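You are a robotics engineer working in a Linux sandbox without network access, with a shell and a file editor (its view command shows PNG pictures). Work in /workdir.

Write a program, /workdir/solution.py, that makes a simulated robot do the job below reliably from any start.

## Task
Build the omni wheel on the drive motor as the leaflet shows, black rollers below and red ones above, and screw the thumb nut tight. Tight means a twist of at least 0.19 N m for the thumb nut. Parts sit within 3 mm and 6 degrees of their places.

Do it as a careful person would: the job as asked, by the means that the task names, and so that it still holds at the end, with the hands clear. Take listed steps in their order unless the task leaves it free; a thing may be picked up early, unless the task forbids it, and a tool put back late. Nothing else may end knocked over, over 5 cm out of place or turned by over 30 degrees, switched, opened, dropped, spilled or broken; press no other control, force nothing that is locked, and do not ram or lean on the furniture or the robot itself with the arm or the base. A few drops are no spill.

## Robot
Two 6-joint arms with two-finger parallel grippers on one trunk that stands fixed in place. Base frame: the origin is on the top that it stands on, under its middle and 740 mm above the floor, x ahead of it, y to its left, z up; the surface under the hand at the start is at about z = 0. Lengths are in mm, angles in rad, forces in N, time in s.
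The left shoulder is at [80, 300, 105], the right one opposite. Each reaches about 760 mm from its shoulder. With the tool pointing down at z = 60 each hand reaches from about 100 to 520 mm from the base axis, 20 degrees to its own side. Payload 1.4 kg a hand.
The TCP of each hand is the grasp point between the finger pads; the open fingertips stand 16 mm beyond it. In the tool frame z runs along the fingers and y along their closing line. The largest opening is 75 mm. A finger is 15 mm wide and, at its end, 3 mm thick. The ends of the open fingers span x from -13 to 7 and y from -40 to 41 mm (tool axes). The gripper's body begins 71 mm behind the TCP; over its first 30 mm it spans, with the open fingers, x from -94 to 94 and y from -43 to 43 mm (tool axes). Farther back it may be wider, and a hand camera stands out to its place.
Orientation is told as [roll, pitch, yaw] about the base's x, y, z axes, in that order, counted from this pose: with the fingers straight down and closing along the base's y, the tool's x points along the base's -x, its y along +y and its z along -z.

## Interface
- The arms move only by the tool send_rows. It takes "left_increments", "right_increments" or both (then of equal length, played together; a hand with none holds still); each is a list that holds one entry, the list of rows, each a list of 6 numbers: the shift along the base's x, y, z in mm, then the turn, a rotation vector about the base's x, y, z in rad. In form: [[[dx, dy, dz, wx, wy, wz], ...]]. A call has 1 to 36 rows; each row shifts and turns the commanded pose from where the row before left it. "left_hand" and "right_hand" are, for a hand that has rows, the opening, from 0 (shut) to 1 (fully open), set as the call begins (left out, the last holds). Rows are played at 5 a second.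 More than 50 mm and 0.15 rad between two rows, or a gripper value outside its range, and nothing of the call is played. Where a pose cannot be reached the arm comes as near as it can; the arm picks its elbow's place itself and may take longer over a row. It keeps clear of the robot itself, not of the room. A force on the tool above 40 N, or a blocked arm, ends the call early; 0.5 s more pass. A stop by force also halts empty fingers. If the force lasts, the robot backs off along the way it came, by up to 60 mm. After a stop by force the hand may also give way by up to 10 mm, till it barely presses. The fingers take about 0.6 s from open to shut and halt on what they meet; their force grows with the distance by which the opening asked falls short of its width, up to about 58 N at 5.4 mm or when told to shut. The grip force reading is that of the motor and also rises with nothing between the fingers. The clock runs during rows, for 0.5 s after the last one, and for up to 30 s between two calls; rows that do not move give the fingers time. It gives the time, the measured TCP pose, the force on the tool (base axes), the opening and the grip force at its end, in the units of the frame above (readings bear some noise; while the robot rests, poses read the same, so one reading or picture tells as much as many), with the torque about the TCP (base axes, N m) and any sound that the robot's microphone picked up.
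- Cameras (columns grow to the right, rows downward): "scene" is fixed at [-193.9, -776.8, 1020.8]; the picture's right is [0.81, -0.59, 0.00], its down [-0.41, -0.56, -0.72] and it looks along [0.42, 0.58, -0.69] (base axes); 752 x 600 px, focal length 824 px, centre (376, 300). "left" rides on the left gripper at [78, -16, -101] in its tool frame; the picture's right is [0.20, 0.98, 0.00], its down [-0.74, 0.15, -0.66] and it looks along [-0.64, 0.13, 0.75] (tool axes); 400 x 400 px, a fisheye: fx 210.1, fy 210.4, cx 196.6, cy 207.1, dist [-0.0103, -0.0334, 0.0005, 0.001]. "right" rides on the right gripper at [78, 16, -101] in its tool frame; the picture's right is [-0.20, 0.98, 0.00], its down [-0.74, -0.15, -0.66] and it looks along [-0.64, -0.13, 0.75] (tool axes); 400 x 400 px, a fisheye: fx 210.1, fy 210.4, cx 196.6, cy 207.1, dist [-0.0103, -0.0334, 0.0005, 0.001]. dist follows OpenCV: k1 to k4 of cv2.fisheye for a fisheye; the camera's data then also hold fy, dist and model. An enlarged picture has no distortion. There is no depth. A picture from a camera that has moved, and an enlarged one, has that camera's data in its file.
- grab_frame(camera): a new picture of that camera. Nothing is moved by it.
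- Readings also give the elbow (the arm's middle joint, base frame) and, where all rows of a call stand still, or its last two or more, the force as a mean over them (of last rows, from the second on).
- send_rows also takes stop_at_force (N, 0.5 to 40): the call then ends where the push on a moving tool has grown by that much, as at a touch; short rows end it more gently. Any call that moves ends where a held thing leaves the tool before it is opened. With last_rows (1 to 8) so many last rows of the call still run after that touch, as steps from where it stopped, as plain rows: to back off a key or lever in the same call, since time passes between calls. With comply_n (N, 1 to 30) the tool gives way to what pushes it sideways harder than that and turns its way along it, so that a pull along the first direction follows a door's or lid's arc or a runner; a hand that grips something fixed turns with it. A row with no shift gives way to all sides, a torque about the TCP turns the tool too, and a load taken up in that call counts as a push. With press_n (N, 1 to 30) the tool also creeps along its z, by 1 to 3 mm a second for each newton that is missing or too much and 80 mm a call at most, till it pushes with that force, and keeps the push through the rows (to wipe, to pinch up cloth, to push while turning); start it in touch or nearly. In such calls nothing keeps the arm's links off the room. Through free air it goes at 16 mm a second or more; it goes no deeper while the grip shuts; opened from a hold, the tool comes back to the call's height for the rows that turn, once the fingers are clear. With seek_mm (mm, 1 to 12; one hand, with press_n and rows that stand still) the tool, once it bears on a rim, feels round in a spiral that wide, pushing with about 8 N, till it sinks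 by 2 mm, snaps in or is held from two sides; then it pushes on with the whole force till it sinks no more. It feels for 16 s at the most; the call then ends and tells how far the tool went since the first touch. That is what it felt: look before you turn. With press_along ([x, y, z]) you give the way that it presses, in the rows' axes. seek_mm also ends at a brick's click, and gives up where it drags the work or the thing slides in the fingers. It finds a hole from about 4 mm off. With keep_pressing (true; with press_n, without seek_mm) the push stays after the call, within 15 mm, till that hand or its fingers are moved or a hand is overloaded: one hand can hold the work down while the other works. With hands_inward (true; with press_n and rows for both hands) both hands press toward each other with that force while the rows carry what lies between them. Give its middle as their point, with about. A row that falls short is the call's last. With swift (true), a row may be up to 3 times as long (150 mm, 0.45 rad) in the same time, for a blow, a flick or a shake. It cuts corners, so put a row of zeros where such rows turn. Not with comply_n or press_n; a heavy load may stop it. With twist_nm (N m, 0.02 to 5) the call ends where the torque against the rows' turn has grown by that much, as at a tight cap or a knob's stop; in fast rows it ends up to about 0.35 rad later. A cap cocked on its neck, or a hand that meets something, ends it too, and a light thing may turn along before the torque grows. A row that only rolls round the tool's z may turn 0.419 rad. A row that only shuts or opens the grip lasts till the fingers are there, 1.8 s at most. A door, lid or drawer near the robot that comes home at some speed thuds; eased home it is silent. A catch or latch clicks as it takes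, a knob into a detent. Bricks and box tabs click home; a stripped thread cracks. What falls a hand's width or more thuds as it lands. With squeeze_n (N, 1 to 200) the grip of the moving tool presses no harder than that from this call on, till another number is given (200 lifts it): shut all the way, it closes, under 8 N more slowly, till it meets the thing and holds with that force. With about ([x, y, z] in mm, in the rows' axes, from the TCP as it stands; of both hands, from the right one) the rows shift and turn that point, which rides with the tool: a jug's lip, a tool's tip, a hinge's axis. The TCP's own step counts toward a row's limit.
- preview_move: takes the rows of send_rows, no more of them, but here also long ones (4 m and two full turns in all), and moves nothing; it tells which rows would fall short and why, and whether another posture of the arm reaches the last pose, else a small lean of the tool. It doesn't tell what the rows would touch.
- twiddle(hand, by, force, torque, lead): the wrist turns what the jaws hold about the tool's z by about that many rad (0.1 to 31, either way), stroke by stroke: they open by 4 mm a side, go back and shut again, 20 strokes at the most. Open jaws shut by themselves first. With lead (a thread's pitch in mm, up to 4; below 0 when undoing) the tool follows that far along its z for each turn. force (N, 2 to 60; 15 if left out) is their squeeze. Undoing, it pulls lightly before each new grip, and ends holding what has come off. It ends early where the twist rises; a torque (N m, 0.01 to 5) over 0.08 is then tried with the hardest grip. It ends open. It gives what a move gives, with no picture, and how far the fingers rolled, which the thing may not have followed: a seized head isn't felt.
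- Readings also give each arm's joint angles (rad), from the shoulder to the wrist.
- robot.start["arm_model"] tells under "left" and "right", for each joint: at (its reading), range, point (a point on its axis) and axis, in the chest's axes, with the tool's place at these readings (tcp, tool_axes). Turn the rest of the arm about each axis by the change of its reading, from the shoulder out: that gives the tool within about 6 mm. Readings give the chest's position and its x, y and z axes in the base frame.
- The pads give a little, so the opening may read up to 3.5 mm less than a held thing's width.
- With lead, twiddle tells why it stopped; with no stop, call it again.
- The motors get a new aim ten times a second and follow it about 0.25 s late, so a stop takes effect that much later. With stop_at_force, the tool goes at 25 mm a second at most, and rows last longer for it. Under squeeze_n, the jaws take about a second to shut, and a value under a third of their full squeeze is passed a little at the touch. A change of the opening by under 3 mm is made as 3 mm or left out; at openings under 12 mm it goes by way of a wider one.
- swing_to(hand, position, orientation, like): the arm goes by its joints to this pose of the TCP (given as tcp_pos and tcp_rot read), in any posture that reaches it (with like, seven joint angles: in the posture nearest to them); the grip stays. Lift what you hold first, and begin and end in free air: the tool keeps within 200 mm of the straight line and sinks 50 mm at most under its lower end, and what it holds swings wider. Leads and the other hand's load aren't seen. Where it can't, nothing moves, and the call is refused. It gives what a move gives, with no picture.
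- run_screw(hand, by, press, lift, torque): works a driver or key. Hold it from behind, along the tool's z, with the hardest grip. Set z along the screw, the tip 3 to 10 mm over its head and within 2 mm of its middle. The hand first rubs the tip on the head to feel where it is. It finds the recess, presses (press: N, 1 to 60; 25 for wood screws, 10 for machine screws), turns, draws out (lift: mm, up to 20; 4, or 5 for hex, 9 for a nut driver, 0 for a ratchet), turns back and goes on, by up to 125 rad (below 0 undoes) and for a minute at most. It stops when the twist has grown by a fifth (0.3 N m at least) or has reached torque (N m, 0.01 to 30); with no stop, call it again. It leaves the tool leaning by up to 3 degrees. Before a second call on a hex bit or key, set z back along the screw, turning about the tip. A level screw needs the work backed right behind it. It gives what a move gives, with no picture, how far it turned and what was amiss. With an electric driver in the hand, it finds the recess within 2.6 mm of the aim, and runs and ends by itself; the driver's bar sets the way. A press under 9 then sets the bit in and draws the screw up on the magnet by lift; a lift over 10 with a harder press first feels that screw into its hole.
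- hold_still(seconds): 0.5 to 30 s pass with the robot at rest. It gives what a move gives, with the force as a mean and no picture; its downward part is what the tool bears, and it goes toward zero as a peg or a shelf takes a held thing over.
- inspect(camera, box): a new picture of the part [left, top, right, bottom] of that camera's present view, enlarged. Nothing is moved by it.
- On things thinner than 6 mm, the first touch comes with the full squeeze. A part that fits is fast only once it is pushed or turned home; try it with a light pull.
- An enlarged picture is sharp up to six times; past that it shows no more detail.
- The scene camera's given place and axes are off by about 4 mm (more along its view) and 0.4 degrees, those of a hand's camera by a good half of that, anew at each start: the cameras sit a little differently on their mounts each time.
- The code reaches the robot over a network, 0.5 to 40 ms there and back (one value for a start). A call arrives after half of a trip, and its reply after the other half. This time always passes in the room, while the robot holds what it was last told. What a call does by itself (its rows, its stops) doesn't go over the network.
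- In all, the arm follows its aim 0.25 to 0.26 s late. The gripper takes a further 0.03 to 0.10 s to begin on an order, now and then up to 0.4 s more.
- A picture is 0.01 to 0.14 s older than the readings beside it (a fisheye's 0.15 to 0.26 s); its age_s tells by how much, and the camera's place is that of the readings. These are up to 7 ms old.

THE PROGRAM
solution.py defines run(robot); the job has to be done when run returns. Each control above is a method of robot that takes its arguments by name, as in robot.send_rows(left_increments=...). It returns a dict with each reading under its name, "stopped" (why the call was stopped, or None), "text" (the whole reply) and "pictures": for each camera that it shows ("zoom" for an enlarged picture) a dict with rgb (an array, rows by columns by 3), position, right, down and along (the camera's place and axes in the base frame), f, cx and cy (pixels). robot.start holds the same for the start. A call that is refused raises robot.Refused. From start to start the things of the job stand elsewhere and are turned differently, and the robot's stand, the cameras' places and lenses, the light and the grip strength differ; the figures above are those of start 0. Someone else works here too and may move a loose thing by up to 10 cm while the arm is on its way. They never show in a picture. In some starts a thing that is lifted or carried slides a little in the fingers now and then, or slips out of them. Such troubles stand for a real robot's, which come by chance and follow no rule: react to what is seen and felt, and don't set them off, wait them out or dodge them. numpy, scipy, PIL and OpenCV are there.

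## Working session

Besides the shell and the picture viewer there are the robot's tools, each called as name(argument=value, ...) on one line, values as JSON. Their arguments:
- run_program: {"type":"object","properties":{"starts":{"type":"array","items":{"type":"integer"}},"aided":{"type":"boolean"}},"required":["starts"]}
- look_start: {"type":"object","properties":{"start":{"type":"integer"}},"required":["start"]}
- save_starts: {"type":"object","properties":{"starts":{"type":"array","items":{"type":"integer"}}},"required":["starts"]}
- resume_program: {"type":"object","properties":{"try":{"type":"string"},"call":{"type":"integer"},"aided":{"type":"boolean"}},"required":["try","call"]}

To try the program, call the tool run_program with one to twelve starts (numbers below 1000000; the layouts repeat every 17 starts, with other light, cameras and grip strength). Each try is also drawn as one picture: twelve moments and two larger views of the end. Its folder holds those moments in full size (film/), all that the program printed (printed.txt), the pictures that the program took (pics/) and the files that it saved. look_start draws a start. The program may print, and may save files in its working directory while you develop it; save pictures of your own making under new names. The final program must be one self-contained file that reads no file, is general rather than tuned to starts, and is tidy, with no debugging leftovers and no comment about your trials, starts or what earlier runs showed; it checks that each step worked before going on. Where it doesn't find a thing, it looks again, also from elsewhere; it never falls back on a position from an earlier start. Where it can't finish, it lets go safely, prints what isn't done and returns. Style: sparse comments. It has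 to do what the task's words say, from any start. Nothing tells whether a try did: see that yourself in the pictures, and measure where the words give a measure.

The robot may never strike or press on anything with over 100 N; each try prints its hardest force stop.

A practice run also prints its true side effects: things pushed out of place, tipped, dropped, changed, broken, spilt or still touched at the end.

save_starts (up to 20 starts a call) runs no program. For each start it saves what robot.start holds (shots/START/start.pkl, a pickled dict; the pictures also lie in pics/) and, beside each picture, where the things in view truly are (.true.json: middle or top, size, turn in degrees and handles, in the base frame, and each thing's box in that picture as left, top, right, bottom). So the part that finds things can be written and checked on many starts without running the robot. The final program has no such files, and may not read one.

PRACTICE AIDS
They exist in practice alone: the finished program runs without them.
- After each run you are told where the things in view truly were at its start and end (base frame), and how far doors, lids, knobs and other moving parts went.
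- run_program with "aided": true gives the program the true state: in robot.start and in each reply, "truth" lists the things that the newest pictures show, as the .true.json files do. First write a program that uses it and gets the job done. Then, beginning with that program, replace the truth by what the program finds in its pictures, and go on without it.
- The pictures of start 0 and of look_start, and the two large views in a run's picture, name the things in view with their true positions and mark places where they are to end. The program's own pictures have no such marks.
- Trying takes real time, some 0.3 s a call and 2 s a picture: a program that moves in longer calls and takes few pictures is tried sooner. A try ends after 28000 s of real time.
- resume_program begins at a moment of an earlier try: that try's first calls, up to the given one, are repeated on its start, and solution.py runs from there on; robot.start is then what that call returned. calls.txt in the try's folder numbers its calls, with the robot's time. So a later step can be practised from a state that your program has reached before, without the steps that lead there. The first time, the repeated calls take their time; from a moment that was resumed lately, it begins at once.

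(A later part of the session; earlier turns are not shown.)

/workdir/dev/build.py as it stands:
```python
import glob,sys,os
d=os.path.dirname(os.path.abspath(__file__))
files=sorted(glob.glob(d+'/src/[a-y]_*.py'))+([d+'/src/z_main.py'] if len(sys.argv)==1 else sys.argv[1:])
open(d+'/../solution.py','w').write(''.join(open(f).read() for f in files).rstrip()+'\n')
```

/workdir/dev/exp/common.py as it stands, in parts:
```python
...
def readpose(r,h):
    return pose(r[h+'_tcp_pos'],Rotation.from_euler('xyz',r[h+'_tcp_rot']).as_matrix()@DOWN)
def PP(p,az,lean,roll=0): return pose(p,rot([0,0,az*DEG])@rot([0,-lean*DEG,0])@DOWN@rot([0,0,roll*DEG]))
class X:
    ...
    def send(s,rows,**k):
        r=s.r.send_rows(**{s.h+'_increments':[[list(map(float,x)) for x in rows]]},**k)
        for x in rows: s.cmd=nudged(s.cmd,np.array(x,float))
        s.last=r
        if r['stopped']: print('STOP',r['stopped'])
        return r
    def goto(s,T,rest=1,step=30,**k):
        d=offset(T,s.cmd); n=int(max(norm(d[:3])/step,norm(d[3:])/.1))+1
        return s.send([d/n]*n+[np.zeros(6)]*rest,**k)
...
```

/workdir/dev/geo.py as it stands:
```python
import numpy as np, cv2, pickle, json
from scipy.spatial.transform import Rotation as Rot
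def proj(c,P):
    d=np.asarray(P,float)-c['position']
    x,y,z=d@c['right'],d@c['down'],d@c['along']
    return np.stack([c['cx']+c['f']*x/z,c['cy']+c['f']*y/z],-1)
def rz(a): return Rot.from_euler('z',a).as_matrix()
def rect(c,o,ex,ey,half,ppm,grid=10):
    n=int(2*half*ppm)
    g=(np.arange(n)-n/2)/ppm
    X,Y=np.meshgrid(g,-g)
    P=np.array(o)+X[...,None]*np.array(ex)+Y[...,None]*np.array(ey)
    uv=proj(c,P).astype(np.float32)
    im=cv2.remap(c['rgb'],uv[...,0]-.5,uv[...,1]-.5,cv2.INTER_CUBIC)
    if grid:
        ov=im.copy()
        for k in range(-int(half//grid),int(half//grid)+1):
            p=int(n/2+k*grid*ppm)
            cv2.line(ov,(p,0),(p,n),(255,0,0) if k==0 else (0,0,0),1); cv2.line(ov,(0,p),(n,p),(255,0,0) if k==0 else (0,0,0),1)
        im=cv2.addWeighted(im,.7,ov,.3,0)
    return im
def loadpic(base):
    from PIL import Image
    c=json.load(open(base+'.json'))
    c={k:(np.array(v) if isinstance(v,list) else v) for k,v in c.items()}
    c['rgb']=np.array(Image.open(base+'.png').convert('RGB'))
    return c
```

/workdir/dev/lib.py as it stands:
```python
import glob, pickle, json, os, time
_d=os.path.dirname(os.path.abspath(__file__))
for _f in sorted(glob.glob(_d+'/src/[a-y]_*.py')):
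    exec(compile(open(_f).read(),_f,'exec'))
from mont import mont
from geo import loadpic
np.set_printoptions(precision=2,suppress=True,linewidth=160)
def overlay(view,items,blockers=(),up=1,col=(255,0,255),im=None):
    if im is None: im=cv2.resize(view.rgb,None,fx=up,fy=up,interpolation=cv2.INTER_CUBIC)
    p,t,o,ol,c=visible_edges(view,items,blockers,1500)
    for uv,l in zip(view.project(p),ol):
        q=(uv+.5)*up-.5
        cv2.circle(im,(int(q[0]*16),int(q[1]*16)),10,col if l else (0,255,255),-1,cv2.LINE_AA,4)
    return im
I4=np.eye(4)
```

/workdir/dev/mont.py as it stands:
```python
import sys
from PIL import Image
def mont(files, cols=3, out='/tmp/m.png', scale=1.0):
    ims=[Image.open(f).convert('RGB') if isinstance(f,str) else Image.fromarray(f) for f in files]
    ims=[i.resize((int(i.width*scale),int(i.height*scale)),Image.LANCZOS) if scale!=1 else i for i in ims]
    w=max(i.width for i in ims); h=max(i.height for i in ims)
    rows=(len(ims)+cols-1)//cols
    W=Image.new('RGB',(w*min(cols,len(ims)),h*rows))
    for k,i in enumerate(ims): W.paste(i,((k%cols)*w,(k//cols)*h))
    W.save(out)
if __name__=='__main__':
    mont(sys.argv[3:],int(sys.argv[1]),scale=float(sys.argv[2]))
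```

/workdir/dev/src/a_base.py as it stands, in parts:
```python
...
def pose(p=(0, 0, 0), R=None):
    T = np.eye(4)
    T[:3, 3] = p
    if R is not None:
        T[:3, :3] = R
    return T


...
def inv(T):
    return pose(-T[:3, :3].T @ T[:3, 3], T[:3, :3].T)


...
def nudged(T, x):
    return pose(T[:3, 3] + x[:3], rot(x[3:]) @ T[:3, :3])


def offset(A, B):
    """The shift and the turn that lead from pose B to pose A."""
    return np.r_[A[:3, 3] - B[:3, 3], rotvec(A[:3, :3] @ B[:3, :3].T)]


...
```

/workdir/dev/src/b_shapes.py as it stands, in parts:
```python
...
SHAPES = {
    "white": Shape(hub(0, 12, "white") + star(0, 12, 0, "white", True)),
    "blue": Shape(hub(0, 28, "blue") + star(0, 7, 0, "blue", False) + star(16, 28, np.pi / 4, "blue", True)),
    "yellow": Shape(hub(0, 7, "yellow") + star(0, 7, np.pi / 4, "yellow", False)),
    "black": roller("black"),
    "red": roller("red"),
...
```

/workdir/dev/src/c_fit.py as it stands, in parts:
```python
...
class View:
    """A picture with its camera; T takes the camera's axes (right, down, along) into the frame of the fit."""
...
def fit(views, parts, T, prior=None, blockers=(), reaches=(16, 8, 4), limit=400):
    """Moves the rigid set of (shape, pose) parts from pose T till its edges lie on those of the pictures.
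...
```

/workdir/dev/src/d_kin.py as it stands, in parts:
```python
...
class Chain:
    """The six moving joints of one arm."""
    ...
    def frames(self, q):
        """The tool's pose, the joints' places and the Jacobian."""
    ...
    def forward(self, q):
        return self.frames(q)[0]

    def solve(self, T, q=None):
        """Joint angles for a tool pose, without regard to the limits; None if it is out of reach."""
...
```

run_program(starts=[16,5,13], aided=true)

```text
start 16: the program ran to its end; ended at 84 s after 174 calls; force stops 0; side effects: none; picture: runs/005_start16/film.png
truly, at the start (base frame, mm): drive motor middle [348.0, 52.0, 72.0], turned 153.0 degrees; white star plate middle [186.0, 137.0, 6.0], turned -90.0 degrees; blue star plate middle [205.0, 422.0, 23.0], turned -33.0 degrees; yellow star plate middle [442.0, 227.0, 18.0], turned -83.0 degrees; black roller middle [280.0, -142.0, 22.0], turned -77.0 degrees; black roller middle [349.0, -218.0, 22.0], turned -77.0 degrees; black roller middle [378.0, -120.0, 22.0], turned -77.0 degrees; black roller middle [446.0, -196.0, 22.0], turned -77.0 degrees; red roller middle [300.0, -229.0, 22.0], turned -77.0 degrees; red roller middle [329.0, -131.0, 22.0], turned -77.0 degrees; red roller middle [398.0, -207.0, 22.0], turned -77.0 degrees; red roller middle [426.0, -108.0, 22.0], turned -77.0 degrees; thumb nut middle [577.0, -188.0, 8.0], turned -140.0 degrees; round block middle [442.0, 227.0, 7.0], turned -83.0 degrees; round block middle [310.0, 240.0, 7.0], turned -90.0 degrees; roller rack middle [364.0, -169.0, 13.0], turned -77.0 degrees
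truly, at the end (base frame, mm): drive motor middle [348.0, 52.0, 72.0], turned 153.0 degrees; white star plate middle [186.0, 137.0, 6.0], turned -90.0 degrees; blue star plate middle [205.0, 422.0, 23.0], turned -33.0 degrees; yellow star plate middle [442.0, 227.0, 18.0], turned -83.0 degrees; black roller middle [280.0, -142.0, 22.0], turned -77.0 degrees; black roller middle [349.0, -218.0, 22.0], turned -77.0 degrees; black roller middle [378.0, -120.0, 22.0], turned -77.0 degrees; black roller middle [446.0, -196.0, 22.0], turned -77.0 degrees; red roller middle [300.0, -229.0, 22.0], turned -77.0 degrees; red roller middle [329.0, -131.0, 22.0], turned -77.0 degrees; red roller middle [398.0, -207.0, 22.0], turned -77.0 degrees; red roller middle [426.0, -108.0, 22.0], turned -77.0 degrees; thumb nut middle [577.0, -188.0, 8.0], turned -140.0 degrees; roller rack middle [364.0, -169.0, 13.0], turned -77.0 degrees; round block middle [310.0, 240.0, 7.0], turned -90.0 degrees; round block middle [442.0, 227.0, 7.0], turned -83.0 degrees
real 203.5123724937439 1798185625.9870918

start 5: the program ran to its end; ended at 89 s after 174 calls; force stops 0; side effects: none; picture: runs/005_start5/film.png
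truly, at the start (base frame, mm): drive motor middle [370.0, -104.0, 72.0], turned -84.0 degrees; white star plate middle [140.0, -36.0, 6.0], turned 113.0 degrees; blue star plate middle [263.0, 366.0, 23.0], turned -50.0 degrees; yellow star plate middle [412.0, 167.0, 18.0], turned -63.0 degrees; black roller middle [227.0, -261.0, 22.0], turned -88.0 degrees; black roller middle [280.0, -350.0, 22.0], turned -88.0 degrees; black roller middle [327.0, -258.0, 22.0], turned -88.0 degrees; black roller middle [380.0, -347.0, 22.0], turned -88.0 degrees; red roller middle [230.0, -351.0, 22.0], turned -88.0 degrees; red roller middle [277.0, -260.0, 22.0], turned -88.0 degrees; red roller middle [330.0, -348.0, 22.0], turned -88.0 degrees; red roller middle [377.0, -257.0, 22.0], turned -88.0 degrees; thumb nut middle [432.0, 48.0, 8.0], turned 113.0 degrees; roller rack middle [304.0, -304.0, 13.0], turned -88.0 degrees; round block middle [412.0, 167.0, 7.0], turned -63.0 degrees; round block middle [227.0, 319.0, 7.0], turned -109.0 degrees
truly, at the end (base frame, mm): drive motor middle [370.0, -104.0, 72.0], turned -84.0 degrees; white star plate middle [140.0, -36.0, 6.0], turned 113.0 degrees; blue star plate middle [263.0, 366.0, 23.0], turned -50.0 degrees; yellow star plate middle [412.0, 167.0, 18.0], turned -63.0 degrees; black roller middle [227.0, -261.0, 22.0], turned -88.0 degrees; black roller middle [280.0, -350.0, 22.0], turned -88.0 degrees; black roller middle [327.0, -258.0, 22.0], turned -88.0 degrees; black roller middle [380.0, -347.0, 22.0], turned -88.0 degrees; red roller middle [230.0, -351.0, 22.0], turned -88.0 degrees; red roller middle [277.0, -260.0, 22.0], turned -88.0 degrees; red roller middle [330.0, -348.0, 22.0], turned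 -88.0 degrees; red roller middle [377.0, -257.0, 22.0], turned -88.0 degrees; thumb nut middle [432.0, 48.0, 8.0], turned 113.0 degrees; round block middle [412.0, 167.0, 7.0], turned -63.0 degrees; round block middle [227.0, 319.0, 7.0], turned -109.0 degrees; round block middle [260.0, 140.0, 7.0], turned -90.0 degrees
real 214.30699157714844 1798185625.190428

start 13: the program ran to its end; ended at 86 s after 174 calls; force stops 0; side effects: none; picture: runs/005_start13/film.png
truly, at the start (base frame, mm): drive motor middle [273.0, -50.0, 72.0], turned 90.0 degrees; white star plate middle [189.0, 310.0, 6.0], turned -174.0 degrees; blue star plate middle [455.0, 383.0, 23.0], turned -82.0 degrees; yellow star plate middle [368.0, 198.0, 18.0], turned -91.0 degrees; black roller middle [259.0, -200.0, 22.0], turned -111.0 degrees; black roller middle [274.0, -302.0, 22.0], turned -111.0 degrees; black roller middle [352.0, -236.0, 22.0], turned -111.0 degrees; black roller middle [367.0, -337.0, 22.0], turned -111.0 degrees; red roller middle [227.0, -284.0, 22.0], turned -111.0 degrees; red roller middle [306.0, -218.0, 22.0], turned -111.0 degrees; red roller middle [320.0, -320.0, 22.0], turned -111.0 degrees; red roller middle [399.0, -253.0, 22.0], turned -111.0 degrees; thumb nut middle [411.0, -108.0, 8.0], turned -144.0 degrees; round block middle [410.0, 343.0, 7.0], turned -79.0 degrees; round block middle [368.0, 198.0, 7.0], turned -91.0 degrees; roller rack middle [313.0, -269.0, 13.0], turned -111.0 degrees
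truly, at the end (base frame, mm): drive motor middle [273.0, -50.0, 72.0], turned 90.0 degrees; white star plate middle [189.0, 310.0, 6.0], turned -174.0 degrees; blue star plate middle [455.0, 383.0, 23.0], turned -82.0 degrees; yellow star plate middle [368.0, 198.0, 18.0], turned -91.0 degrees; black roller middle [259.0, -200.0, 22.0], turned -111.0 degrees; black roller middle [274.0, -302.0, 22.0], turned -111.0 degrees; black roller middle [352.0, -236.0, 22.0], turned -111.0 degrees; black roller middle [367.0, -337.0, 22.0], turned -111.0 degrees; red roller middle [227.0, -284.0, 22.0], turned -111.0 degrees; red roller middle [306.0, -218.0, 22.0], turned -111.0 degrees; red roller middle [320.0, -320.0, 22.0], turned -111.0 degrees; red roller middle [399.0, -253.0, 22.0], turned -111.0 degrees; thumb nut middle [411.0, -108.0, 8.0], turned -144.0 degrees; round block middle [410.0, 343.0, 7.0], turned -79.0 degrees; round block middle [368.0, 198.0, 7.0], turned -91.0 degrees; round block middle [260.0, 190.0, 7.0], turned -90.0 degrees
real 211.38357663154602 1798185625.6554775
```

```bash
cd /workdir/dev; cat > t5.py <<'EOF'
from lib import *
exec(open('exp/common.py').read())
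import sys
ims=[]
W,Hh=300,300
canvas=np.full((Hh*3,W*6,3),255,np.uint8)
for si,s in enumerate((16,5,13)):
    log=pickle.load(open(f'../runs/005_start{s}/log.pkl','rb'))
    st=pickle.load(open(f'../shots/{s}/start.pkl','rb')); h='left' if s==16 else 'right'
    K=Chain(st['arm_model'][h],pose(st['chest position']))
    rows=[]; E=I4
    for (j,a,M),r,cmd,(z,) in log:
        v=View(z); best=None; Tr=readpose(r,h)
        for k in range(5):
            rs=np.random.RandomState(k); C=v.T
            T0=nudged(C,np.r_[rs.randn(3)*3,rs.randn(3)*.03]*(k>0))@inv(C)@E@M
            f=fit([v],[(SHAPES['motor'],I4)],T0,reaches=(30,20,12,6,4))
            if best is None or f.score>best.score: best=f
        f=best; E=f.T@inv(M)
        qr=K.solve(Tr); qc=K.solve(cmd)
        rows.append((j,qc,qr,f,M,Tr))
    ims.append(overlay(v,[(SHAPES['motor'],f.T)],up=1.5))
    for j in range(6):
        R=[r for r in rows if r[0]==j]
        Tt=[M@inv(f.T)@Tr for _,qc,qr,f,M,Tr in R]
        _,P,J=K.frames(R[3][2]); out=[]
        for (_,qc,qr,f,M,Tr),T in zip(R,Tt):
            g=np.r_[np.cross(J[3:,j],M[:3,3]-P[j]),J[3:,j]]
            D=T@inv(Tt[3]); d=offset(D@M,M)
            out.append((qc[j]-R[3][1][j],qr[j]-R[3][1][j],g@f.info@d/(g@f.info@g)+R[3][2][j]-R[3][1][j]))
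        o=np.array(out)*1000; A=np.abs(o[:,0]).max()*1.2; sc=140/A
        o[:,0:]-=o[8,0]/2+o[0,0]/2; A=np.abs(o[:,0]).max()*1.1; sc=140/A
        for g in range(-120,121,10):
            if abs(g)<A: cv2.line(canvas,(j*W+10,int(si*Hh+150-g*sc)),(j*W+290,int(si*Hh+150-g*sc)),(220,220,220) if g else (0,0,0),1)
        for c,col in enumerate([(0,0,0),(255,0,0),(0,0,255)]):
            pts=np.c_[j*W+15+np.arange(14)*20,si*Hh+150-o[:,c]*sc].astype(np.int32)
            cv2.polylines(canvas,[pts],False,col,1,cv2.LINE_AA)
            for p in pts: cv2.circle(canvas,tuple(map(int,p)),2,col,-1)
    print(s,np.mean([r[3].score for r in rows]),np.mean([offset(M@inv(f.T)@Tr,Tr) for _,qc,qr,f,M,Tr in rows],0)*[1,1,1,57,57,57])
mont([np.vstack([canvas,np.hstack(ims)])],1)
EOF
python3 t5.py
```

```text
16 0.7976597856602102 [-4.47 -7.58  5.05 -0.57 -0.75 -1.52]
5 0.7778543931431416 [-5.23 -4.46 -5.42 -1.91  2.45  0.34]
13 0.2898027739928966 [ 29.89  -3.21 -12.69  13.44  10.57   5.97]
```

View /tmp/m.png

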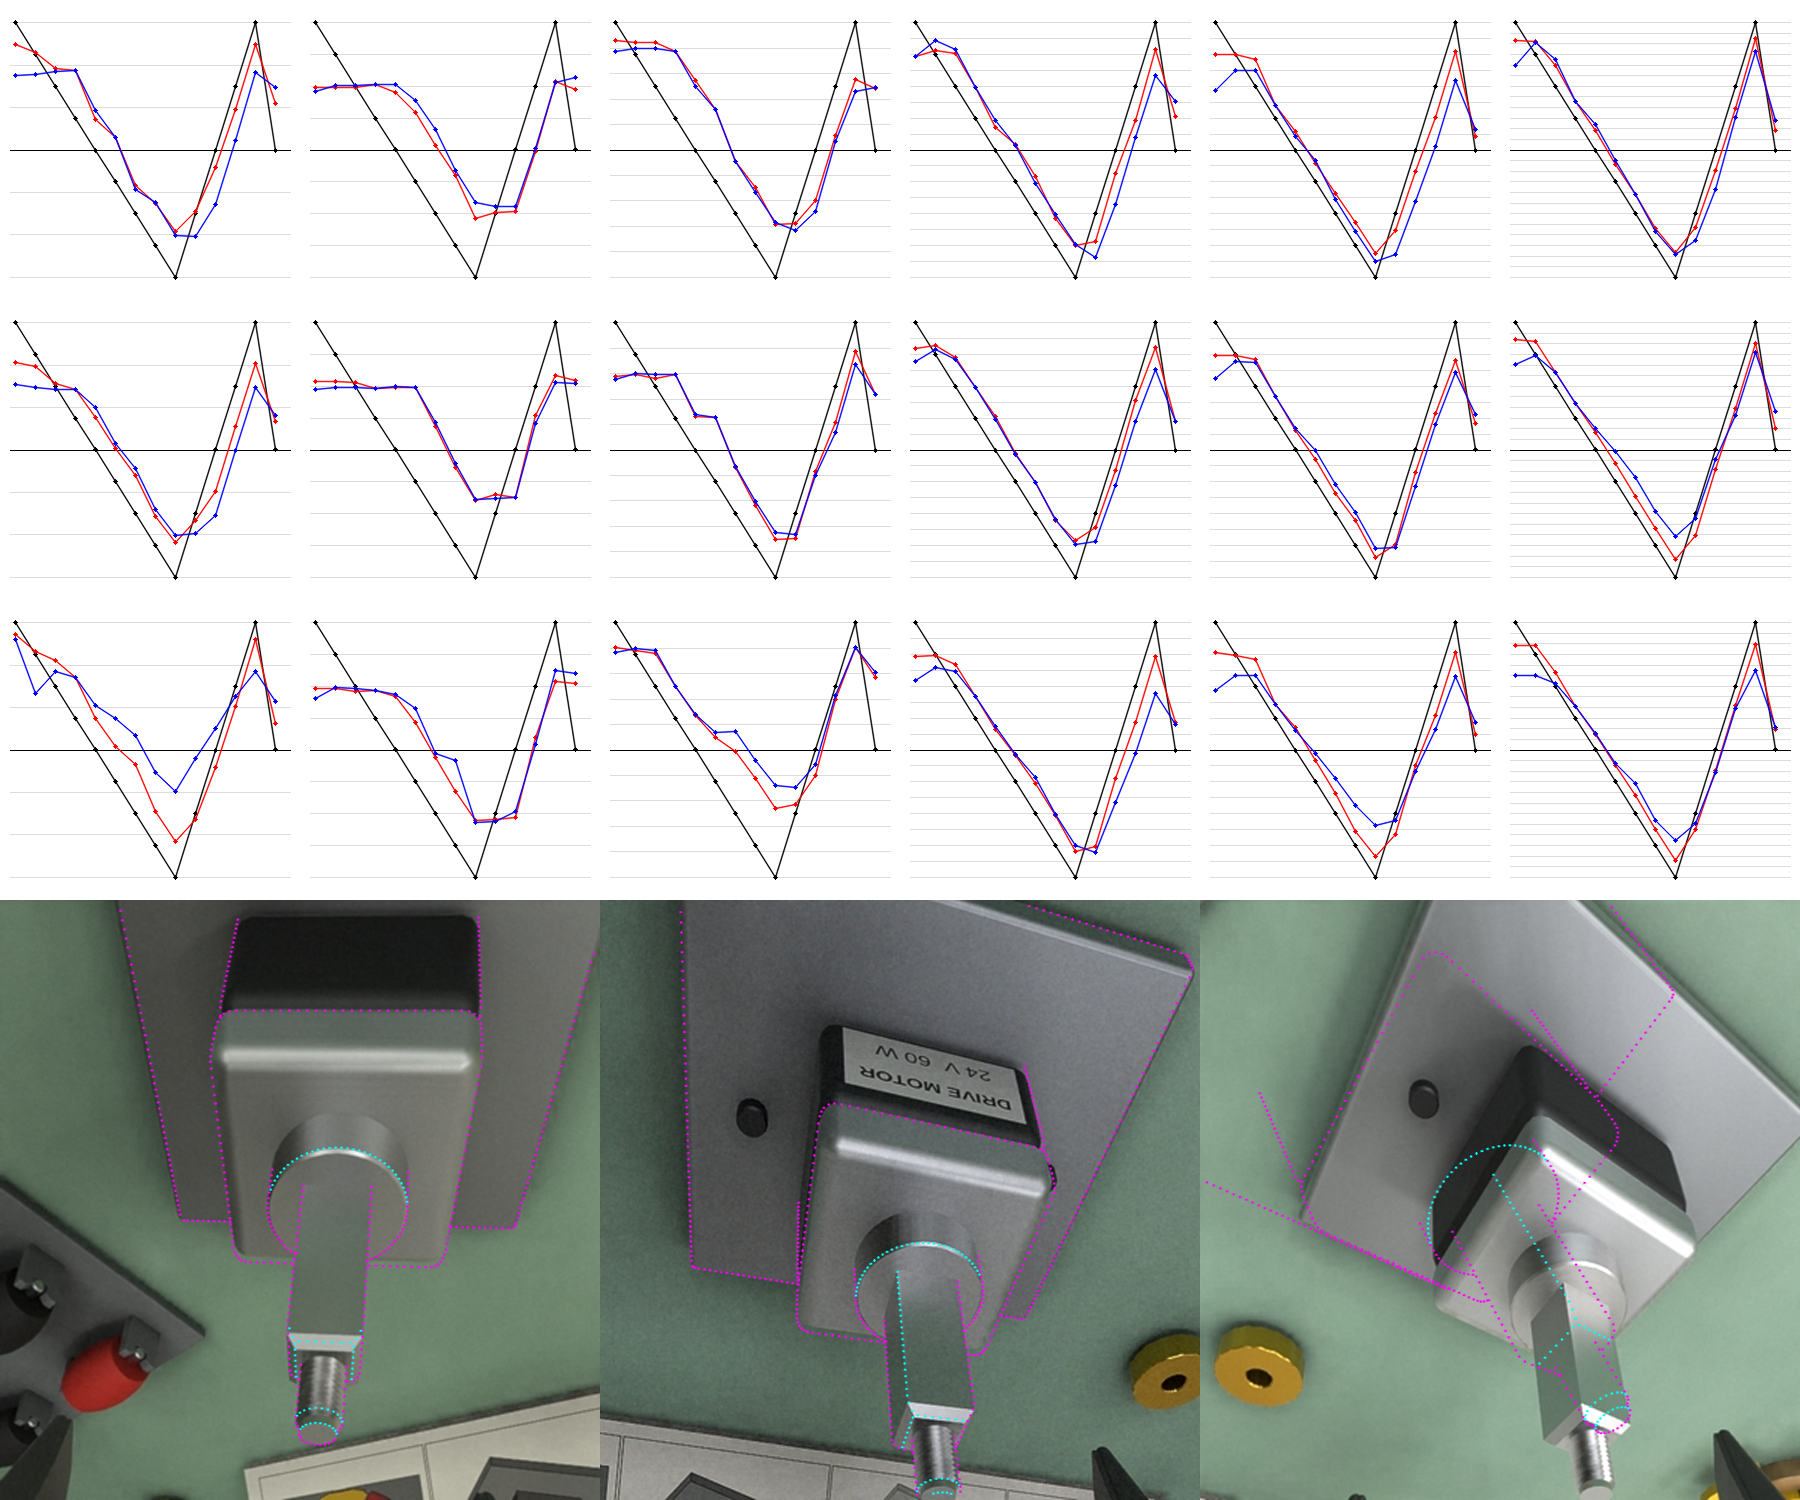

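```bash
cd /workdir/dev
cat > exp/e3.py <<'EOF'
def run(robot):
    x=X(robot,'right')
    T=PP([400,-250,120],8,20); x.goto(T,3)
    K=x.K; out=[]
    def q(): return K.solve(readpose(x.last,'right'))
    def play(qs,tag):
        a=q(); rows=[]; c=x.cmd
        for v in qs:
            T=K.forward(v); rows.append(offset(T,c)); c=T
        x.send(rows); out.append((tag,a,np.array(qs),q(),x.last['right_wrist_force'],x.last['right_joint angles'],x.last['time']))
    L=np.array([5,20,18,20,15,18])*1e-3; S=np.array([1,1,1,1,1,1.])
    q0=q()
    for k in range(26): play([q0+S*(L*.5+.0015*k)],'stair')
    for k in range(3): play([q0+S*(L*.5+.0015*25)],'hold')
    for n in (1,2):
      for s in (-1,1):
        for h in (0,3,6,9,12,16,20):
            a=q(); play([a+s*S*(L+h*1e-3)]*n+[a,a],('pulse',n,s,h))
    for s in (-1,1,-1,1):
        for d in (10,10,20,5):
            a=q(); n=max(2,d//4); play([a+s*S*(L+d*1e-3*(k+1)/n) for k in range(n)]+[a+s*S*(L+d*1e-3)]*2+[a+s*S*d*1e-3],('ramp',s,d))
    pickle.dump(out,open('log.pkl','wb'))
EOF
python3 build.py exp/common.py exp/e3.py
```

```text
(no output)
```

run_program(starts=[16,5])

```text
start 16: the program crashed; ended at 46 s after 51 calls; force stops 0; side effects: none; picture: runs/006_start16/film.png
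truly, at the start (base frame, mm): drive motor middle [348.0, 52.0, 72.0], turned 153.0 degrees; white star plate middle [186.0, 137.0, 6.0], turned -90.0 degrees; blue star plate middle [205.0, 422.0, 23.0], turned -33.0 degrees; yellow star plate middle [442.0, 227.0, 18.0], turned -83.0 degrees; black roller middle [280.0, -142.0, 22.0], turned -77.0 degrees; black roller middle [349.0, -218.0, 22.0], turned -77.0 degrees; black roller middle [378.0, -120.0, 22.0], turned -77.0 degrees; black roller middle [446.0, -196.0, 22.0], turned -77.0 degrees; red roller middle [300.0, -229.0, 22.0], turned -77.0 degrees; red roller middle [329.0, -131.0, 22.0], turned -77.0 degrees; red roller middle [398.0, -207.0, 22.0], turned -77.0 degrees; red roller middle [426.0, -108.0, 22.0], turned -77.0 degrees; thumb nut middle [577.0, -188.0, 8.0], turned -140.0 degrees; round block middle [442.0, 227.0, 7.0], turned -83.0 degrees; round block middle [310.0, 240.0, 7.0], turned -90.0 degrees; roller rack middle [364.0, -169.0, 13.0], turned -77.0 degrees
truly, at the end (base frame, mm): drive motor middle [348.0, 52.0, 72.0], turned 153.0 degrees; white star plate middle [186.0, 137.0, 6.0], turned -90.0 degrees; blue star plate middle [205.0, 422.0, 23.0], turned -33.0 degrees; yellow star plate middle [442.0, 227.0, 18.0], turned -83.0 degrees; black roller middle [280.0, -142.0, 22.0], turned -77.0 degrees; black roller middle [349.0, -218.0, 22.0], turned -77.0 degrees; black roller middle [378.0, -120.0, 22.0], turned -77.0 degrees; black roller middle [446.0, -196.0, 22.0], turned -77.0 degrees; red roller middle [300.0, -229.0, 22.0], turned -77.0 degrees; red roller middle [329.0, -131.0, 22.0], turned -77.0 degrees; red roller middle [398.0, -207.0, 22.0], turned -77.0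 degrees; red roller middle [426.0, -108.0, 22.0], turned -77.0 degrees; thumb nut middle [577.0, -188.0, 8.0], turned -140.0 degrees; round block middle [442.0, 227.0, 7.0], turned -83.0 degrees; roller rack middle [364.0, -169.0, 13.0], turned -77.0 degrees; round block middle [310.0, 240.0, 7.0], turned -90.0 degrees
Traceback (most recent call last):
  File "solution.py", line 485, in run
    a=q(); play([a+s*S*(L+h*1e-3)]*n+[a,a],('pulse',n,s,h))
           ~~~~^^^^^^^^^^^^^^^^^^^^^^^^^^^^^^^^^^^^^^^^^^^^
  File "solution.py", line 477, in play
    x.send(rows); out.append((tag,a,np.array(qs),q(),x.last['right_wrist_force'],x.last['right_joint angles'],x.last['time']))
    ~~~~~~^^^^^^
  File "solution.py", line 452, in send
    r=s.r.send_rows(**{s.h+'_increments':[[list(map(float,x)) for x in rows]]},**k)
Refused: row 1 steps farther than a row can; nothing moved

start 5: the program crashed; ended at 48 s after 51 calls; force stops 0; side effects: none; picture: runs/006_start5/film.png
truly, at the start (base frame, mm): drive motor middle [370.0, -104.0, 72.0], turned -84.0 degrees; white star plate middle [140.0, -36.0, 6.0], turned 113.0 degrees; blue star plate middle [263.0, 366.0, 23.0], turned -50.0 degrees; yellow star plate middle [412.0, 167.0, 18.0], turned -63.0 degrees; black roller middle [227.0, -261.0, 22.0], turned -88.0 degrees; black roller middle [280.0, -350.0, 22.0], turned -88.0 degrees; black roller middle [327.0, -258.0, 22.0], turned -88.0 degrees; black roller middle [380.0, -347.0, 22.0], turned -88.0 degrees; red roller middle [230.0, -351.0, 22.0], turned -88.0 degrees; red roller middle [277.0, -260.0, 22.0], turned -88.0 degrees; red roller middle [330.0, -348.0, 22.0], turned -88.0 degrees; red roller middle [377.0, -257.0,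 22.0], turned -88.0 degrees; thumb nut middle [432.0, 48.0, 8.0], turned 113.0 degrees; roller rack middle [304.0, -304.0, 13.0], turned -88.0 degrees; round block middle [412.0, 167.0, 7.0], turned -63.0 degrees; round block middle [227.0, 319.0, 7.0], turned -109.0 degrees
truly, at the end (base frame, mm): drive motor middle [370.0, -104.0, 72.0], turned -84.0 degrees; white star plate middle [140.0, -36.0, 6.0], turned 113.0 degrees; blue star plate middle [263.0, 366.0, 23.0], turned -50.0 degrees; yellow star plate middle [412.0, 167.0, 18.0], turned -63.0 degrees; black roller middle [227.0, -261.0, 22.0], turned -88.0 degrees; black roller middle [280.0, -350.0, 22.0], turned -88.0 degrees; black roller middle [327.0, -258.0, 22.0], turned -88.0 degrees; black roller middle [380.0, -347.0, 22.0], turned -88.0 degrees; red roller middle [230.0, -351.0, 22.0], turned -88.0 degrees; red roller middle [277.0, -260.0, 22.0], turned -88.0 degrees; red roller middle [330.0, -348.0, 22.0], turned -88.0 degrees; red roller middle [377.0, -257.0, 22.0], turned -88.0 degrees; thumb nut middle [432.0, 48.0, 8.0], turned 113.0 degrees; roller rack middle [304.0, -304.0, 13.0], turned -88.0 degrees; round block middle [412.0, 167.0, 7.0], turned -63.0 degrees; round block middle [227.0, 319.0, 7.0], turned -109.0 degrees
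Traceback (most recent call last):
  File "solution.py", line 485, in run
    a=q(); play([a+s*S*(L+h*1e-3)]*n+[a,a],('pulse',n,s,h))
           ~~~~^^^^^^^^^^^^^^^^^^^^^^^^^^^^^^^^^^^^^^^^^^^^
  File "solution.py", line 477, in play
    x.send(rows); out.append((tag,a,np.array(qs),q(),x.last['right_wrist_force'],x.last['right_joint angles'],x.last['time']))
    ~~~~~~^^^^^^
  File "solution.py", line 452, in send
    r=s.r.send_rows(**{s.h+'_increments':[[list(map(float,x)) for x in rows]]},**k)
Refused: row 1 steps farther than a row can; nothing moved
```

```bash
cd /workdir/dev; cat > t6.py <<'EOF'
import pickle,numpy as np
L=[pickle.load(open(f'../runs/006_start{s}/log.pkl','rb')) for s in (16,5)]
f=lambda v:' '.join('%5.1f'%(1000*x) for x in v)
for k,(a,b) in enumerate(zip(*L)):
    if a[0]=='stair' and k<6: continue
    print(str(a[0]).replace("'",'').replace(' ','').ljust(16),f(a[3]-a[1]),'|',f(b[3]-b[1]))
print(f(L[0][28][2][-1]-L[0][28][3]),f(L[1][28][2][-1]-L[1][28][3]))
EOF
python3 t6.py
```

```text
Traceback (most recent call last):
  File "/workdir/dev/t6.py", line 2, in <module>
    L=[pickle.load(open(f'../runs/006_start{s}/log.pkl','rb')) for s in (16,5)]
                   ~~~~^^^^^^^^^^^^^^^^^^^^^^^^^^^^^^^^^^^^^^
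FileNotFoundError: [Errno 2] No such file or directory: '../runs/006_start16/log.pkl'
```

```bash
cd /workdir/dev; sed -i 's/S=np.array(\[1,1,1,1,1,1.\])/S=np.array([1,1,-1,1,1,1.])/' exp/e3.py; python3 build.py exp/common.py exp/e3.py; sed -i 's/006_/007_/' t6.py
```

```text
(no output)
```

run_program(starts=[16,5], aided=true)

```text
start 16: the program ran to its end; ended at 83 s after 74 calls; force stops 0; side effects: none; picture: runs/007_start16/film.png
truly, at the start (base frame, mm): drive motor middle [348.0, 52.0, 72.0], turned 153.0 degrees; white star plate middle [186.0, 137.0, 6.0], turned -90.0 degrees; blue star plate middle [205.0, 422.0, 23.0], turned -33.0 degrees; yellow star plate middle [442.0, 227.0, 18.0], turned -83.0 degrees; black roller middle [280.0, -142.0, 22.0], turned -77.0 degrees; black roller middle [349.0, -218.0, 22.0], turned -77.0 degrees; black roller middle [378.0, -120.0, 22.0], turned -77.0 degrees; black roller middle [446.0, -196.0, 22.0], turned -77.0 degrees; red roller middle [300.0, -229.0, 22.0], turned -77.0 degrees; red roller middle [329.0, -131.0, 22.0], turned -77.0 degrees; red roller middle [398.0, -207.0, 22.0], turned -77.0 degrees; red roller middle [426.0, -108.0, 22.0], turned -77.0 degrees; thumb nut middle [577.0, -188.0, 8.0], turned -140.0 degrees; round block middle [442.0, 227.0, 7.0], turned -83.0 degrees; round block middle [310.0, 240.0, 7.0], turned -90.0 degrees; roller rack middle [364.0, -169.0, 13.0], turned -77.0 degrees
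truly, at the end (base frame, mm): drive motor middle [348.0, 52.0, 72.0], turned 153.0 degrees; white star plate middle [186.0, 137.0, 6.0], turned -90.0 degrees; blue star plate middle [205.0, 422.0, 23.0], turned -33.0 degrees; yellow star plate middle [442.0, 227.0, 18.0], turned -83.0 degrees; black roller middle [280.0, -142.0, 22.0], turned -77.0 degrees; black roller middle [349.0, -218.0, 22.0], turned -77.0 degrees; black roller middle [378.0, -120.0, 22.0], turned -77.0 degrees; black roller middle [446.0, -196.0, 22.0], turned -77.0 degrees; red roller middle [300.0, -229.0, 22.0], turned -77.0 degrees; red roller middle [329.0, -131.0, 22.0], turned -77.0 degrees; red roller middle [398.0, -207.0, 22.0], turned -77.0 degrees; red roller middle [426.0, -108.0, 22.0], turned -77.0 degrees; thumb nut middle [577.0, -188.0, 8.0], turned -140.0 degrees; roller rack middle [364.0, -169.0, 13.0], turned -77.0 degrees; round block middle [442.0, 227.0, 7.0], turned -83.0 degrees; round block middle [310.0, 240.0, 7.0], turned -90.0 degrees

start 5: the program ran to its end; ended at 85 s after 74 calls; force stops 0; side effects: none; picture: runs/007_start5/film.png
truly, at the start (base frame, mm): drive motor middle [370.0, -104.0, 72.0], turned -84.0 degrees; white star plate middle [140.0, -36.0, 6.0], turned 113.0 degrees; blue star plate middle [263.0, 366.0, 23.0], turned -50.0 degrees; yellow star plate middle [412.0, 167.0, 18.0], turned -63.0 degrees; black roller middle [227.0, -261.0, 22.0], turned -88.0 degrees; black roller middle [280.0, -350.0, 22.0], turned -88.0 degrees; black roller middle [327.0, -258.0, 22.0], turned -88.0 degrees; black roller middle [380.0, -347.0, 22.0], turned -88.0 degrees; red roller middle [230.0, -351.0, 22.0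], turned -88.0 degrees; red roller middle [277.0, -260.0, 22.0], turned -88.0 degrees; red roller middle [330.0, -348.0, 22.0], turned -88.0 degrees; red roller middle [377.0, -257.0, 22.0], turned -88.0 degrees; thumb nut middle [432.0, 48.0, 8.0], turned 113.0 degrees; roller rack middle [304.0, -304.0, 13.0], turned -88.0 degrees; round block middle [412.0, 167.0, 7.0], turned -63.0 degrees; round block middle [227.0, 319.0, 7.0], turned -109.0 degrees
truly, at the end (base frame, mm): drive motor middle [370.0, -104.0, 72.0], turned -84.0 degrees; white star plate middle [140.0, -36.0, 6.0], turned 113.0 degrees; blue star plate middle [263.0, 366.0, 23.0], turned -50.0 degrees; yellow star plate middle [412.0, 167.0, 18.0], turned -63.0 degrees; black roller middle [227.0, -261.0, 22.0], turned -88.0 degrees; black roller middle [280.0, -350.0, 22.0], turned -88.0 degrees; black roller middle [327.0, -258.0, 22.0], turned -88.0 degrees; black roller middle [380.0, -347.0, 22.0], turned -88.0 degrees; red roller middle [230.0, -351.0, 22.0], turned -88.0 degrees; red roller middle [277.0, -260.0, 22.0], turned -88.0 degrees; red roller middle [330.0, -348.0, 22.0], turned -88.0 degrees; red roller middle [377.0, -257.0, 22.0], turned -88.0 degrees; thumb nut middle [432.0, 48.0, 8.0], turned 113.0 degrees; roller rack middle [304.0, -304.0, 13.0], turned -88.0 degrees; round block middle [412.0, 167.0, 7.0], turned -63.0 degrees; round block middle [227.0, 319.0, 7.0], turned -109.0 degrees
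```

```bash
cd /workdir/dev; python3 t6.py
```

```text
stair              0.3   0.1  -0.1   0.0   0.1   0.3 |   0.6   0.1  -0.1   0.0   0.2   0.6
stair              0.3   0.1  -0.1   0.0   0.1   0.3 |   2.0   6.0  -1.6   9.7   2.0  -1.8
stair              0.3   6.6  -1.6   4.1   0.3  -1.6 |   0.9   0.1  -1.3   1.2   0.3   0.8
stair              3.3   0.3  -0.7   3.4   0.6   2.2 |   0.3  -1.4   1.9  -2.5   0.1   0.3
stair              0.3  -0.3  -0.0   0.3   0.1   0.3 |   0.3   0.4  -0.9   0.5   0.1   0.2
stair              1.8   1.1  -1.2   2.2   5.4   4.6 |   1.4   1.0  -3.1   2.1   0.4   1.3
stair              0.8   3.4  -3.8   2.5   2.8   2.7 |   4.9   2.0  -1.0   1.2   7.2   0.9
stair              0.3   0.0  -1.2   1.2   0.1   0.3 |   0.7  -0.0  -0.4   0.5   2.2   0.7
stair              1.7   0.2   0.8  -0.1  -0.5   1.6 |  -0.0   6.0  -8.6   6.6   0.2   1.0
stair              0.5  -0.9   0.8  -0.8   1.2   0.5 |   1.5  -0.1   0.1  -0.0   0.5   1.4
stair              0.2   0.4  -0.5   0.1   0.1   0.2 |  -0.0  -0.0  -0.4   0.4  -0.0  -0.0
stair              1.9  12.1 -10.9   8.8  -0.4  -0.0 |   1.7   3.8  -3.1   4.3   2.4   8.3
stair              0.3  -0.8  -0.0   2.9   0.0   0.3 |   3.1   0.2  -0.3   0.3   6.7  -0.9
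stair              2.3   0.9  -1.4   0.6   0.7   2.2 |   0.4  -0.0   3.1  -2.1   0.1   0.4
stair              0.3   0.0  -0.5   0.4   0.1   0.3 |   0.2   0.4  -0.9   0.5   0.1   0.2
stair              3.5   3.7  -3.9   3.4   5.9  10.1 |   2.9   7.0  -5.1   6.1  -0.1   0.9
stair              0.3   0.1  -0.1   0.0   0.1   0.3 |   0.3   0.0  -0.5   0.4   0.1   0.3
stair              3.9   2.5  -3.1   2.9   4.5   1.9 |   3.2   1.1  -0.9  -0.2   0.9   3.0
stair             -0.2  -0.4   0.5  -0.1  -0.1  -0.2 |   0.9   0.2  -0.6   0.4   0.3   0.8
stair              0.6   0.1  -0.5   0.4   0.2   0.6 |   0.0  -1.5   1.6  -2.1   0.4   0.9
hold               0.8   0.6  -0.7   0.1   0.2   0.8 |   0.2   0.4  -0.5   0.1   0.1   0.2
hold               0.3   0.1  -0.5   0.4   0.1   0.3 |  -0.1   1.4  -2.6   3.3   0.6  -1.0
hold              -0.3   0.3   0.4  -0.7  -0.1  -0.3 |   1.2   5.8 -10.3   7.9   6.6   6.0
(pulse,1,-1,0)    -2.0  -1.9   1.6  -1.8  -1.5  -1.9 |  -2.8  -0.2  -0.6   0.7  -1.2  -0.8
(pulse,1,-1,3)    -0.5  -0.0   0.8  -0.9  -1.1  -0.5 |  -1.5  -0.3  -0.0   0.3  -0.4  -1.4
(pulse,1,-1,6)    -1.2  -0.4  -0.4   0.8   1.2   0.7 |  -0.8   0.2  -0.1  -1.2  -2.2  -0.8
(pulse,1,-1,9)    -0.4   0.3  -0.3   0.0  -0.7  -2.3 |   0.4   0.3  -0.6  -0.7  -0.7  -2.5
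(pulse,1,-1,12)   -0.5   0.5   8.9  -5.4  -0.3  -0.5 |  -1.5   0.4  -0.5   0.1  -0.4  -1.5
(pulse,1,-1,16)   -1.9  -2.8   8.1  -5.4  -2.1  -3.8 |  -6.3  -0.5   2.1  -4.8  -4.3  -8.0
(pulse,1,-1,20)   -2.1   0.7   5.0  -3.8  -3.5  -4.9 |  -4.5  -1.8   9.1  -9.4  -2.1  -7.2
(pulse,1,1,0)     -1.1  -0.6   0.7  -0.1   0.3   0.9 |  -1.1   1.3  -1.3   2.0  -0.1  -0.1
(pulse,1,1,3)     -1.0  -0.1   0.1  -0.1  -2.3  -1.0 |  -1.3  -1.4   2.4  -1.1  -0.4  -1.3
(pulse,1,1,6)     -0.6   0.8  -0.7   0.8  -0.2  -0.6 |  -0.2   1.1  -0.7   1.6  -0.1  -0.2
(pulse,1,1,9)      0.5   2.0  -0.3   2.4   0.5   2.4 |  -0.5  -0.3  -0.1   1.4  -0.2  -0.4
(pulse,1,1,12)     1.3   3.7  -2.9   4.2   2.4   2.3 |   0.8   1.8  -1.8   4.0   2.1   0.8
(pulse,1,1,16)     2.0   6.4  -7.4   8.2   3.8   3.9 |  -0.3   4.1  -2.4   5.4   2.8   3.6
(pulse,1,1,20)     3.3  12.5 -12.5   9.2   5.0   5.3 |  -1.0   8.7  -8.2  11.7   2.7   4.0
(pulse,2,-1,0)    -2.7  -0.4   1.3  -1.0  -2.7  -2.6 |  -0.1  -0.1   0.9  -0.9  -0.1  -4.0
(pulse,2,-1,3)     0.6   0.4  -0.8   0.5   1.4  -2.3 |   1.6   1.3  -2.5  -1.8  -0.5  -2.3
(pulse,2,-1,6)    -0.9  -0.2   0.3  -0.1  -1.2  -4.7 |  -0.6  -1.8   2.7  -7.0  -2.6  -6.4
(pulse,2,-1,9)    -7.1  -1.3   7.3  -8.2  -4.7  -6.9 |  -2.0   0.2  12.2 -14.5  -1.6  -5.8
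(pulse,2,-1,12)   -5.7  -6.7   9.3  -4.8  -4.7 -10.4 |  -5.2   0.7   4.2  -8.0  -7.8  -9.8
(pulse,2,-1,16)   -5.5 -12.3  17.0  -9.8  -5.4 -13.0 |  -4.4  -6.3  15.2 -13.9  -5.2 -10.9
(pulse,2,-1,20)   -6.2 -14.7  19.1 -12.4  -5.2 -11.8 |  -6.9  -6.9  18.9 -11.9  -7.4 -11.4
(pulse,2,1,0)     -2.2   3.3  -0.7   3.5  -2.3  -1.2 |  -2.6   1.6  -1.1   7.5   0.5   1.3
(pulse,2,1,3)     -0.8   2.8   0.9   3.3   0.9   3.1 |  -0.6   2.5  -0.5   6.0   0.8   2.3
(pulse,2,1,6)     -0.3   5.0  -2.2   6.1   1.7   2.6 |  -1.0   3.0  -4.8  11.7   3.1   3.8
(pulse,2,1,9)     -1.8  12.9 -11.6  10.7   2.0   4.1 |  -1.0  12.6 -15.1  14.5   4.3   4.8
(pulse,2,1,12)     1.7  18.4 -15.7  15.4   5.8   8.5 |  -0.1  12.9 -12.1  13.1   4.7   2.8
(pulse,2,1,16)     4.2  19.4 -16.2  14.0   9.6   9.1 |   2.7  21.3 -23.2  18.0   8.9   8.5
(pulse,2,1,20)     6.3  17.8 -13.1  14.7   8.6  11.2 |   6.6  24.0 -21.4  18.7  10.9  10.4
(ramp,-1,10)      -4.0  -4.7  12.7 -13.3  -4.9 -10.8 |  -9.4   1.7   4.3 -10.3  -9.6 -13.1
(ramp,-1,10)      -8.0  -0.1   4.5  -7.7  -7.4 -12.8 |  -8.8   0.1   5.9 -12.2 -10.0 -14.4
(ramp,-1,20)     -15.7 -10.1  16.7 -17.6 -17.7 -18.3 | -14.8 -12.0  21.9 -26.8 -14.2 -22.2
(ramp,-1,5)       -2.0   1.2  -1.9   0.7  -1.6  -7.8 |  -3.8   1.3   6.7  -7.9  -3.7  -7.6
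(ramp,1,10)        5.6  12.8 -12.1  16.2   7.1   9.4 |   6.2   8.3  -7.5  16.8   9.4   7.9
(ramp,1,10)        5.6  18.7 -18.2  19.5   5.1  11.4 |   2.2  10.5 -10.0  15.3   6.9   7.0
(ramp,1,20)       11.2  19.5 -23.9  28.6  13.1  15.1 |  14.8  18.1 -17.3  27.2  19.6  17.5
(ramp,1,5)        -0.2   6.1  -8.9  14.0   5.4   4.8 |  -0.4   4.3  -6.0  13.9   0.6   3.5
(ramp,-1,10)      -7.5  -1.2   0.3   0.6  -8.7 -12.4 | -10.8  -1.8  12.5 -15.9  -9.6 -16.6
(ramp,-1,10)      -5.2  -1.7   2.8  -3.3  -6.4 -10.1 |  -9.4   0.2   8.8 -13.0  -7.4 -14.2
(ramp,-1,20)     -18.7  -7.7  13.0 -16.2 -19.3 -22.5 | -15.9 -16.3  24.7 -28.8 -16.5 -20.5
(ramp,-1,5)       -1.8   1.3  -1.6   0.4  -1.0  -6.8 |  -4.0   1.3  -0.4  -1.6  -3.7  -8.9
(ramp,1,10)        5.5  16.1 -13.9  18.6   5.9  10.4 |   6.1   8.9  -7.3  14.8   9.4   7.8
(ramp,1,10)        3.2  15.2 -17.6  20.2   6.4  10.1 |   1.9   8.3  -7.9  14.4   7.0   7.7
(ramp,1,20)       14.2  21.8 -22.4  24.8  16.7  19.2 |  13.7  14.6 -16.1  26.3  17.7  19.4
(ramp,1,5)        -0.5   5.8  -6.8  10.1   1.1   3.5 |  -0.2   3.4  -6.2  13.8   2.9   4.7
 10.6  15.5 -17.0  14.2  18.4  15.2  11.5  12.7 -11.2   7.9  11.8  16.1
```

```bash
cd /workdir/dev; cat > t6.py <<'EOF'
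from lib import *
L=[pickle.load(open(f'../runs/007_start{s}/log.pkl','rb')) for s in (16,5)]
W,Hh=300,420
cv=np.full((Hh*2,W*6,3),255,np.uint8)
for si,log in enumerate(L):
    q=np.array([np.array(a[5])[[0,1,3,4,5,6]] for a in log[:29]])*1000; c=np.array([a[2][-1] for a in log[:29]])*1000; k=np.array([a[3] for a in log[:29]])*1000
    for j in range(6):
        m=c[:,j].mean()
        for g in range(-40,41,5): cv2.line(cv,(j*W+5,int(si*Hh+210-g*5)),(j*W+295,int(si*Hh+210-g*5)),(220,220,220),1)
        for o,col in ((c,(0,0,0)),(q,(255,0,0)),(k,(0,0,255))):
            cv2.polylines(cv,[np.c_[j*W+8+np.arange(29)*10,si*Hh+210-(o[:,j]-m)*5].astype(np.int32)],False,col,1,cv2.LINE_AA)
mont([cv],1)
st=pickle.load(open('../shots/16/start.pkl','rb')); K=Chain(st['arm_model']['right'],pose(st['chest position']))
np.set_printoptions(precision=1)
for n in range(29,57):
    a=L[0][n]; p=L[0][n-1]; b=L[1][n]; pb=L[1][n-1]
    print(str(a[0][1:]).ljust(12),*[((np.array(a[5])-p[5])[[0,1,3,4,5,6]]*1000).round().astype(int) for a,p in ((a,p),(b,pb))])
print(K.frames(L[0][0][3])[2][:3]/1000)
EOF
python3 t6.py
```

```text
(1, -1, 0)   [-3  0  0  0 -2 -2] [-4 -2  0  0 -1 -2]
(1, -1, 3)   [0 0 0 0 0 0] [-2  0  0  2  0  0]
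(1, -1, 6)   [-2  0  0  0 -1  0] [ 0  0  0 -2  0 -2]
(1, -1, 9)   [ 0  0  0  0  0 -2] [ 0  0  0 -2 -2 -2]
(1, -1, 12)  [ 0 -1 10 -7  0 -1] [-1  0  0  0  0 -1]
(1, -1, 16)  [-4 -2  7 -3 -2 -4] [-6  0  2 -5 -5 -9]
(1, -1, 20)  [ 0  0  7 -5 -4 -3] [-5  0  7 -7 -4 -7]
(1, 1, 0)    [-1  0  0  0  0  0] [-2  0  0  0  2  0]
(1, 1, 3)    [0 0 0 0 0 0] [-1  0  0  2  0  0]
(1, 1, 6)    [-2  0  0  0  0  0] [0 0 0 0 0 0]
(1, 1, 9)    [ 0  2  0  3 -1  0] [0 0 0 2 0 0]
(1, 1, 12)   [ 2  5 -5  5  3  3] [ 0  2 -2  1  0  0]
(1, 1, 16)   [ 1  5 -5  6  2  4] [0 3 0 7 4 2]
(1, 1, 20)   [  4  10 -12   8   5   5] [ 0  9 -9 11  3  5]
(2, -1, 0)   [-2  2  0  0 -2 -2] [ 0  0  0  0  0 -4]
(2, -1, 3)   [ 0  0  0  0  0 -3] [ 1  0  0 -5 -2 -3]
(2, -1, 6)   [-2  0  0  0  0 -4] [-1  0  0 -4 -1 -5]
(2, -1, 9)   [-7 -2  7 -7 -5 -9] [ -2   0  14 -16  -2  -7]
(2, -1, 12)  [ -5  -5   7  -3  -5 -10] [-5  0  3 -8 -7 -9]
(2, -1, 16)  [ -5 -14  19 -12  -4 -11] [ -4  -5  14 -13  -7 -10]
(2, -1, 20)  [ -7 -14  19 -11  -7 -13] [ -7  -7  20 -12  -7 -13]
(2, 1, 0)    [0 4 0 2 0 0] [-3  1 -2  7  2  2]
(2, 1, 3)    [-2  3 -2  5  0  3] [0 2 0 7 1 2]
(2, 1, 6)    [ 0  4 -1  5  2  2] [-2  4 -4 11  0  3]
(2, 1, 9)    [ -2  14 -13  13   2   5] [  0  12 -15  14   6   4]
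(2, 1, 12)   [  0  17 -12  12   3   7] [  0  14 -14  15   5   5]
(2, 1, 16)   [  6  19 -17  15  13   9] [  3  19 -21  18   9   9]
(2, 1, 20)   [  5  20 -14  14   8  12] [  6  26 -21  17  10  10]
[[-0.1  0.  -0.2 -0.2  0.  -0. ]
 [ 0.3  0.  -0.  -0.  -0.2  0. ]
 [ 0.  -0.3 -0.3 -0.  -0.   0. ]]
```

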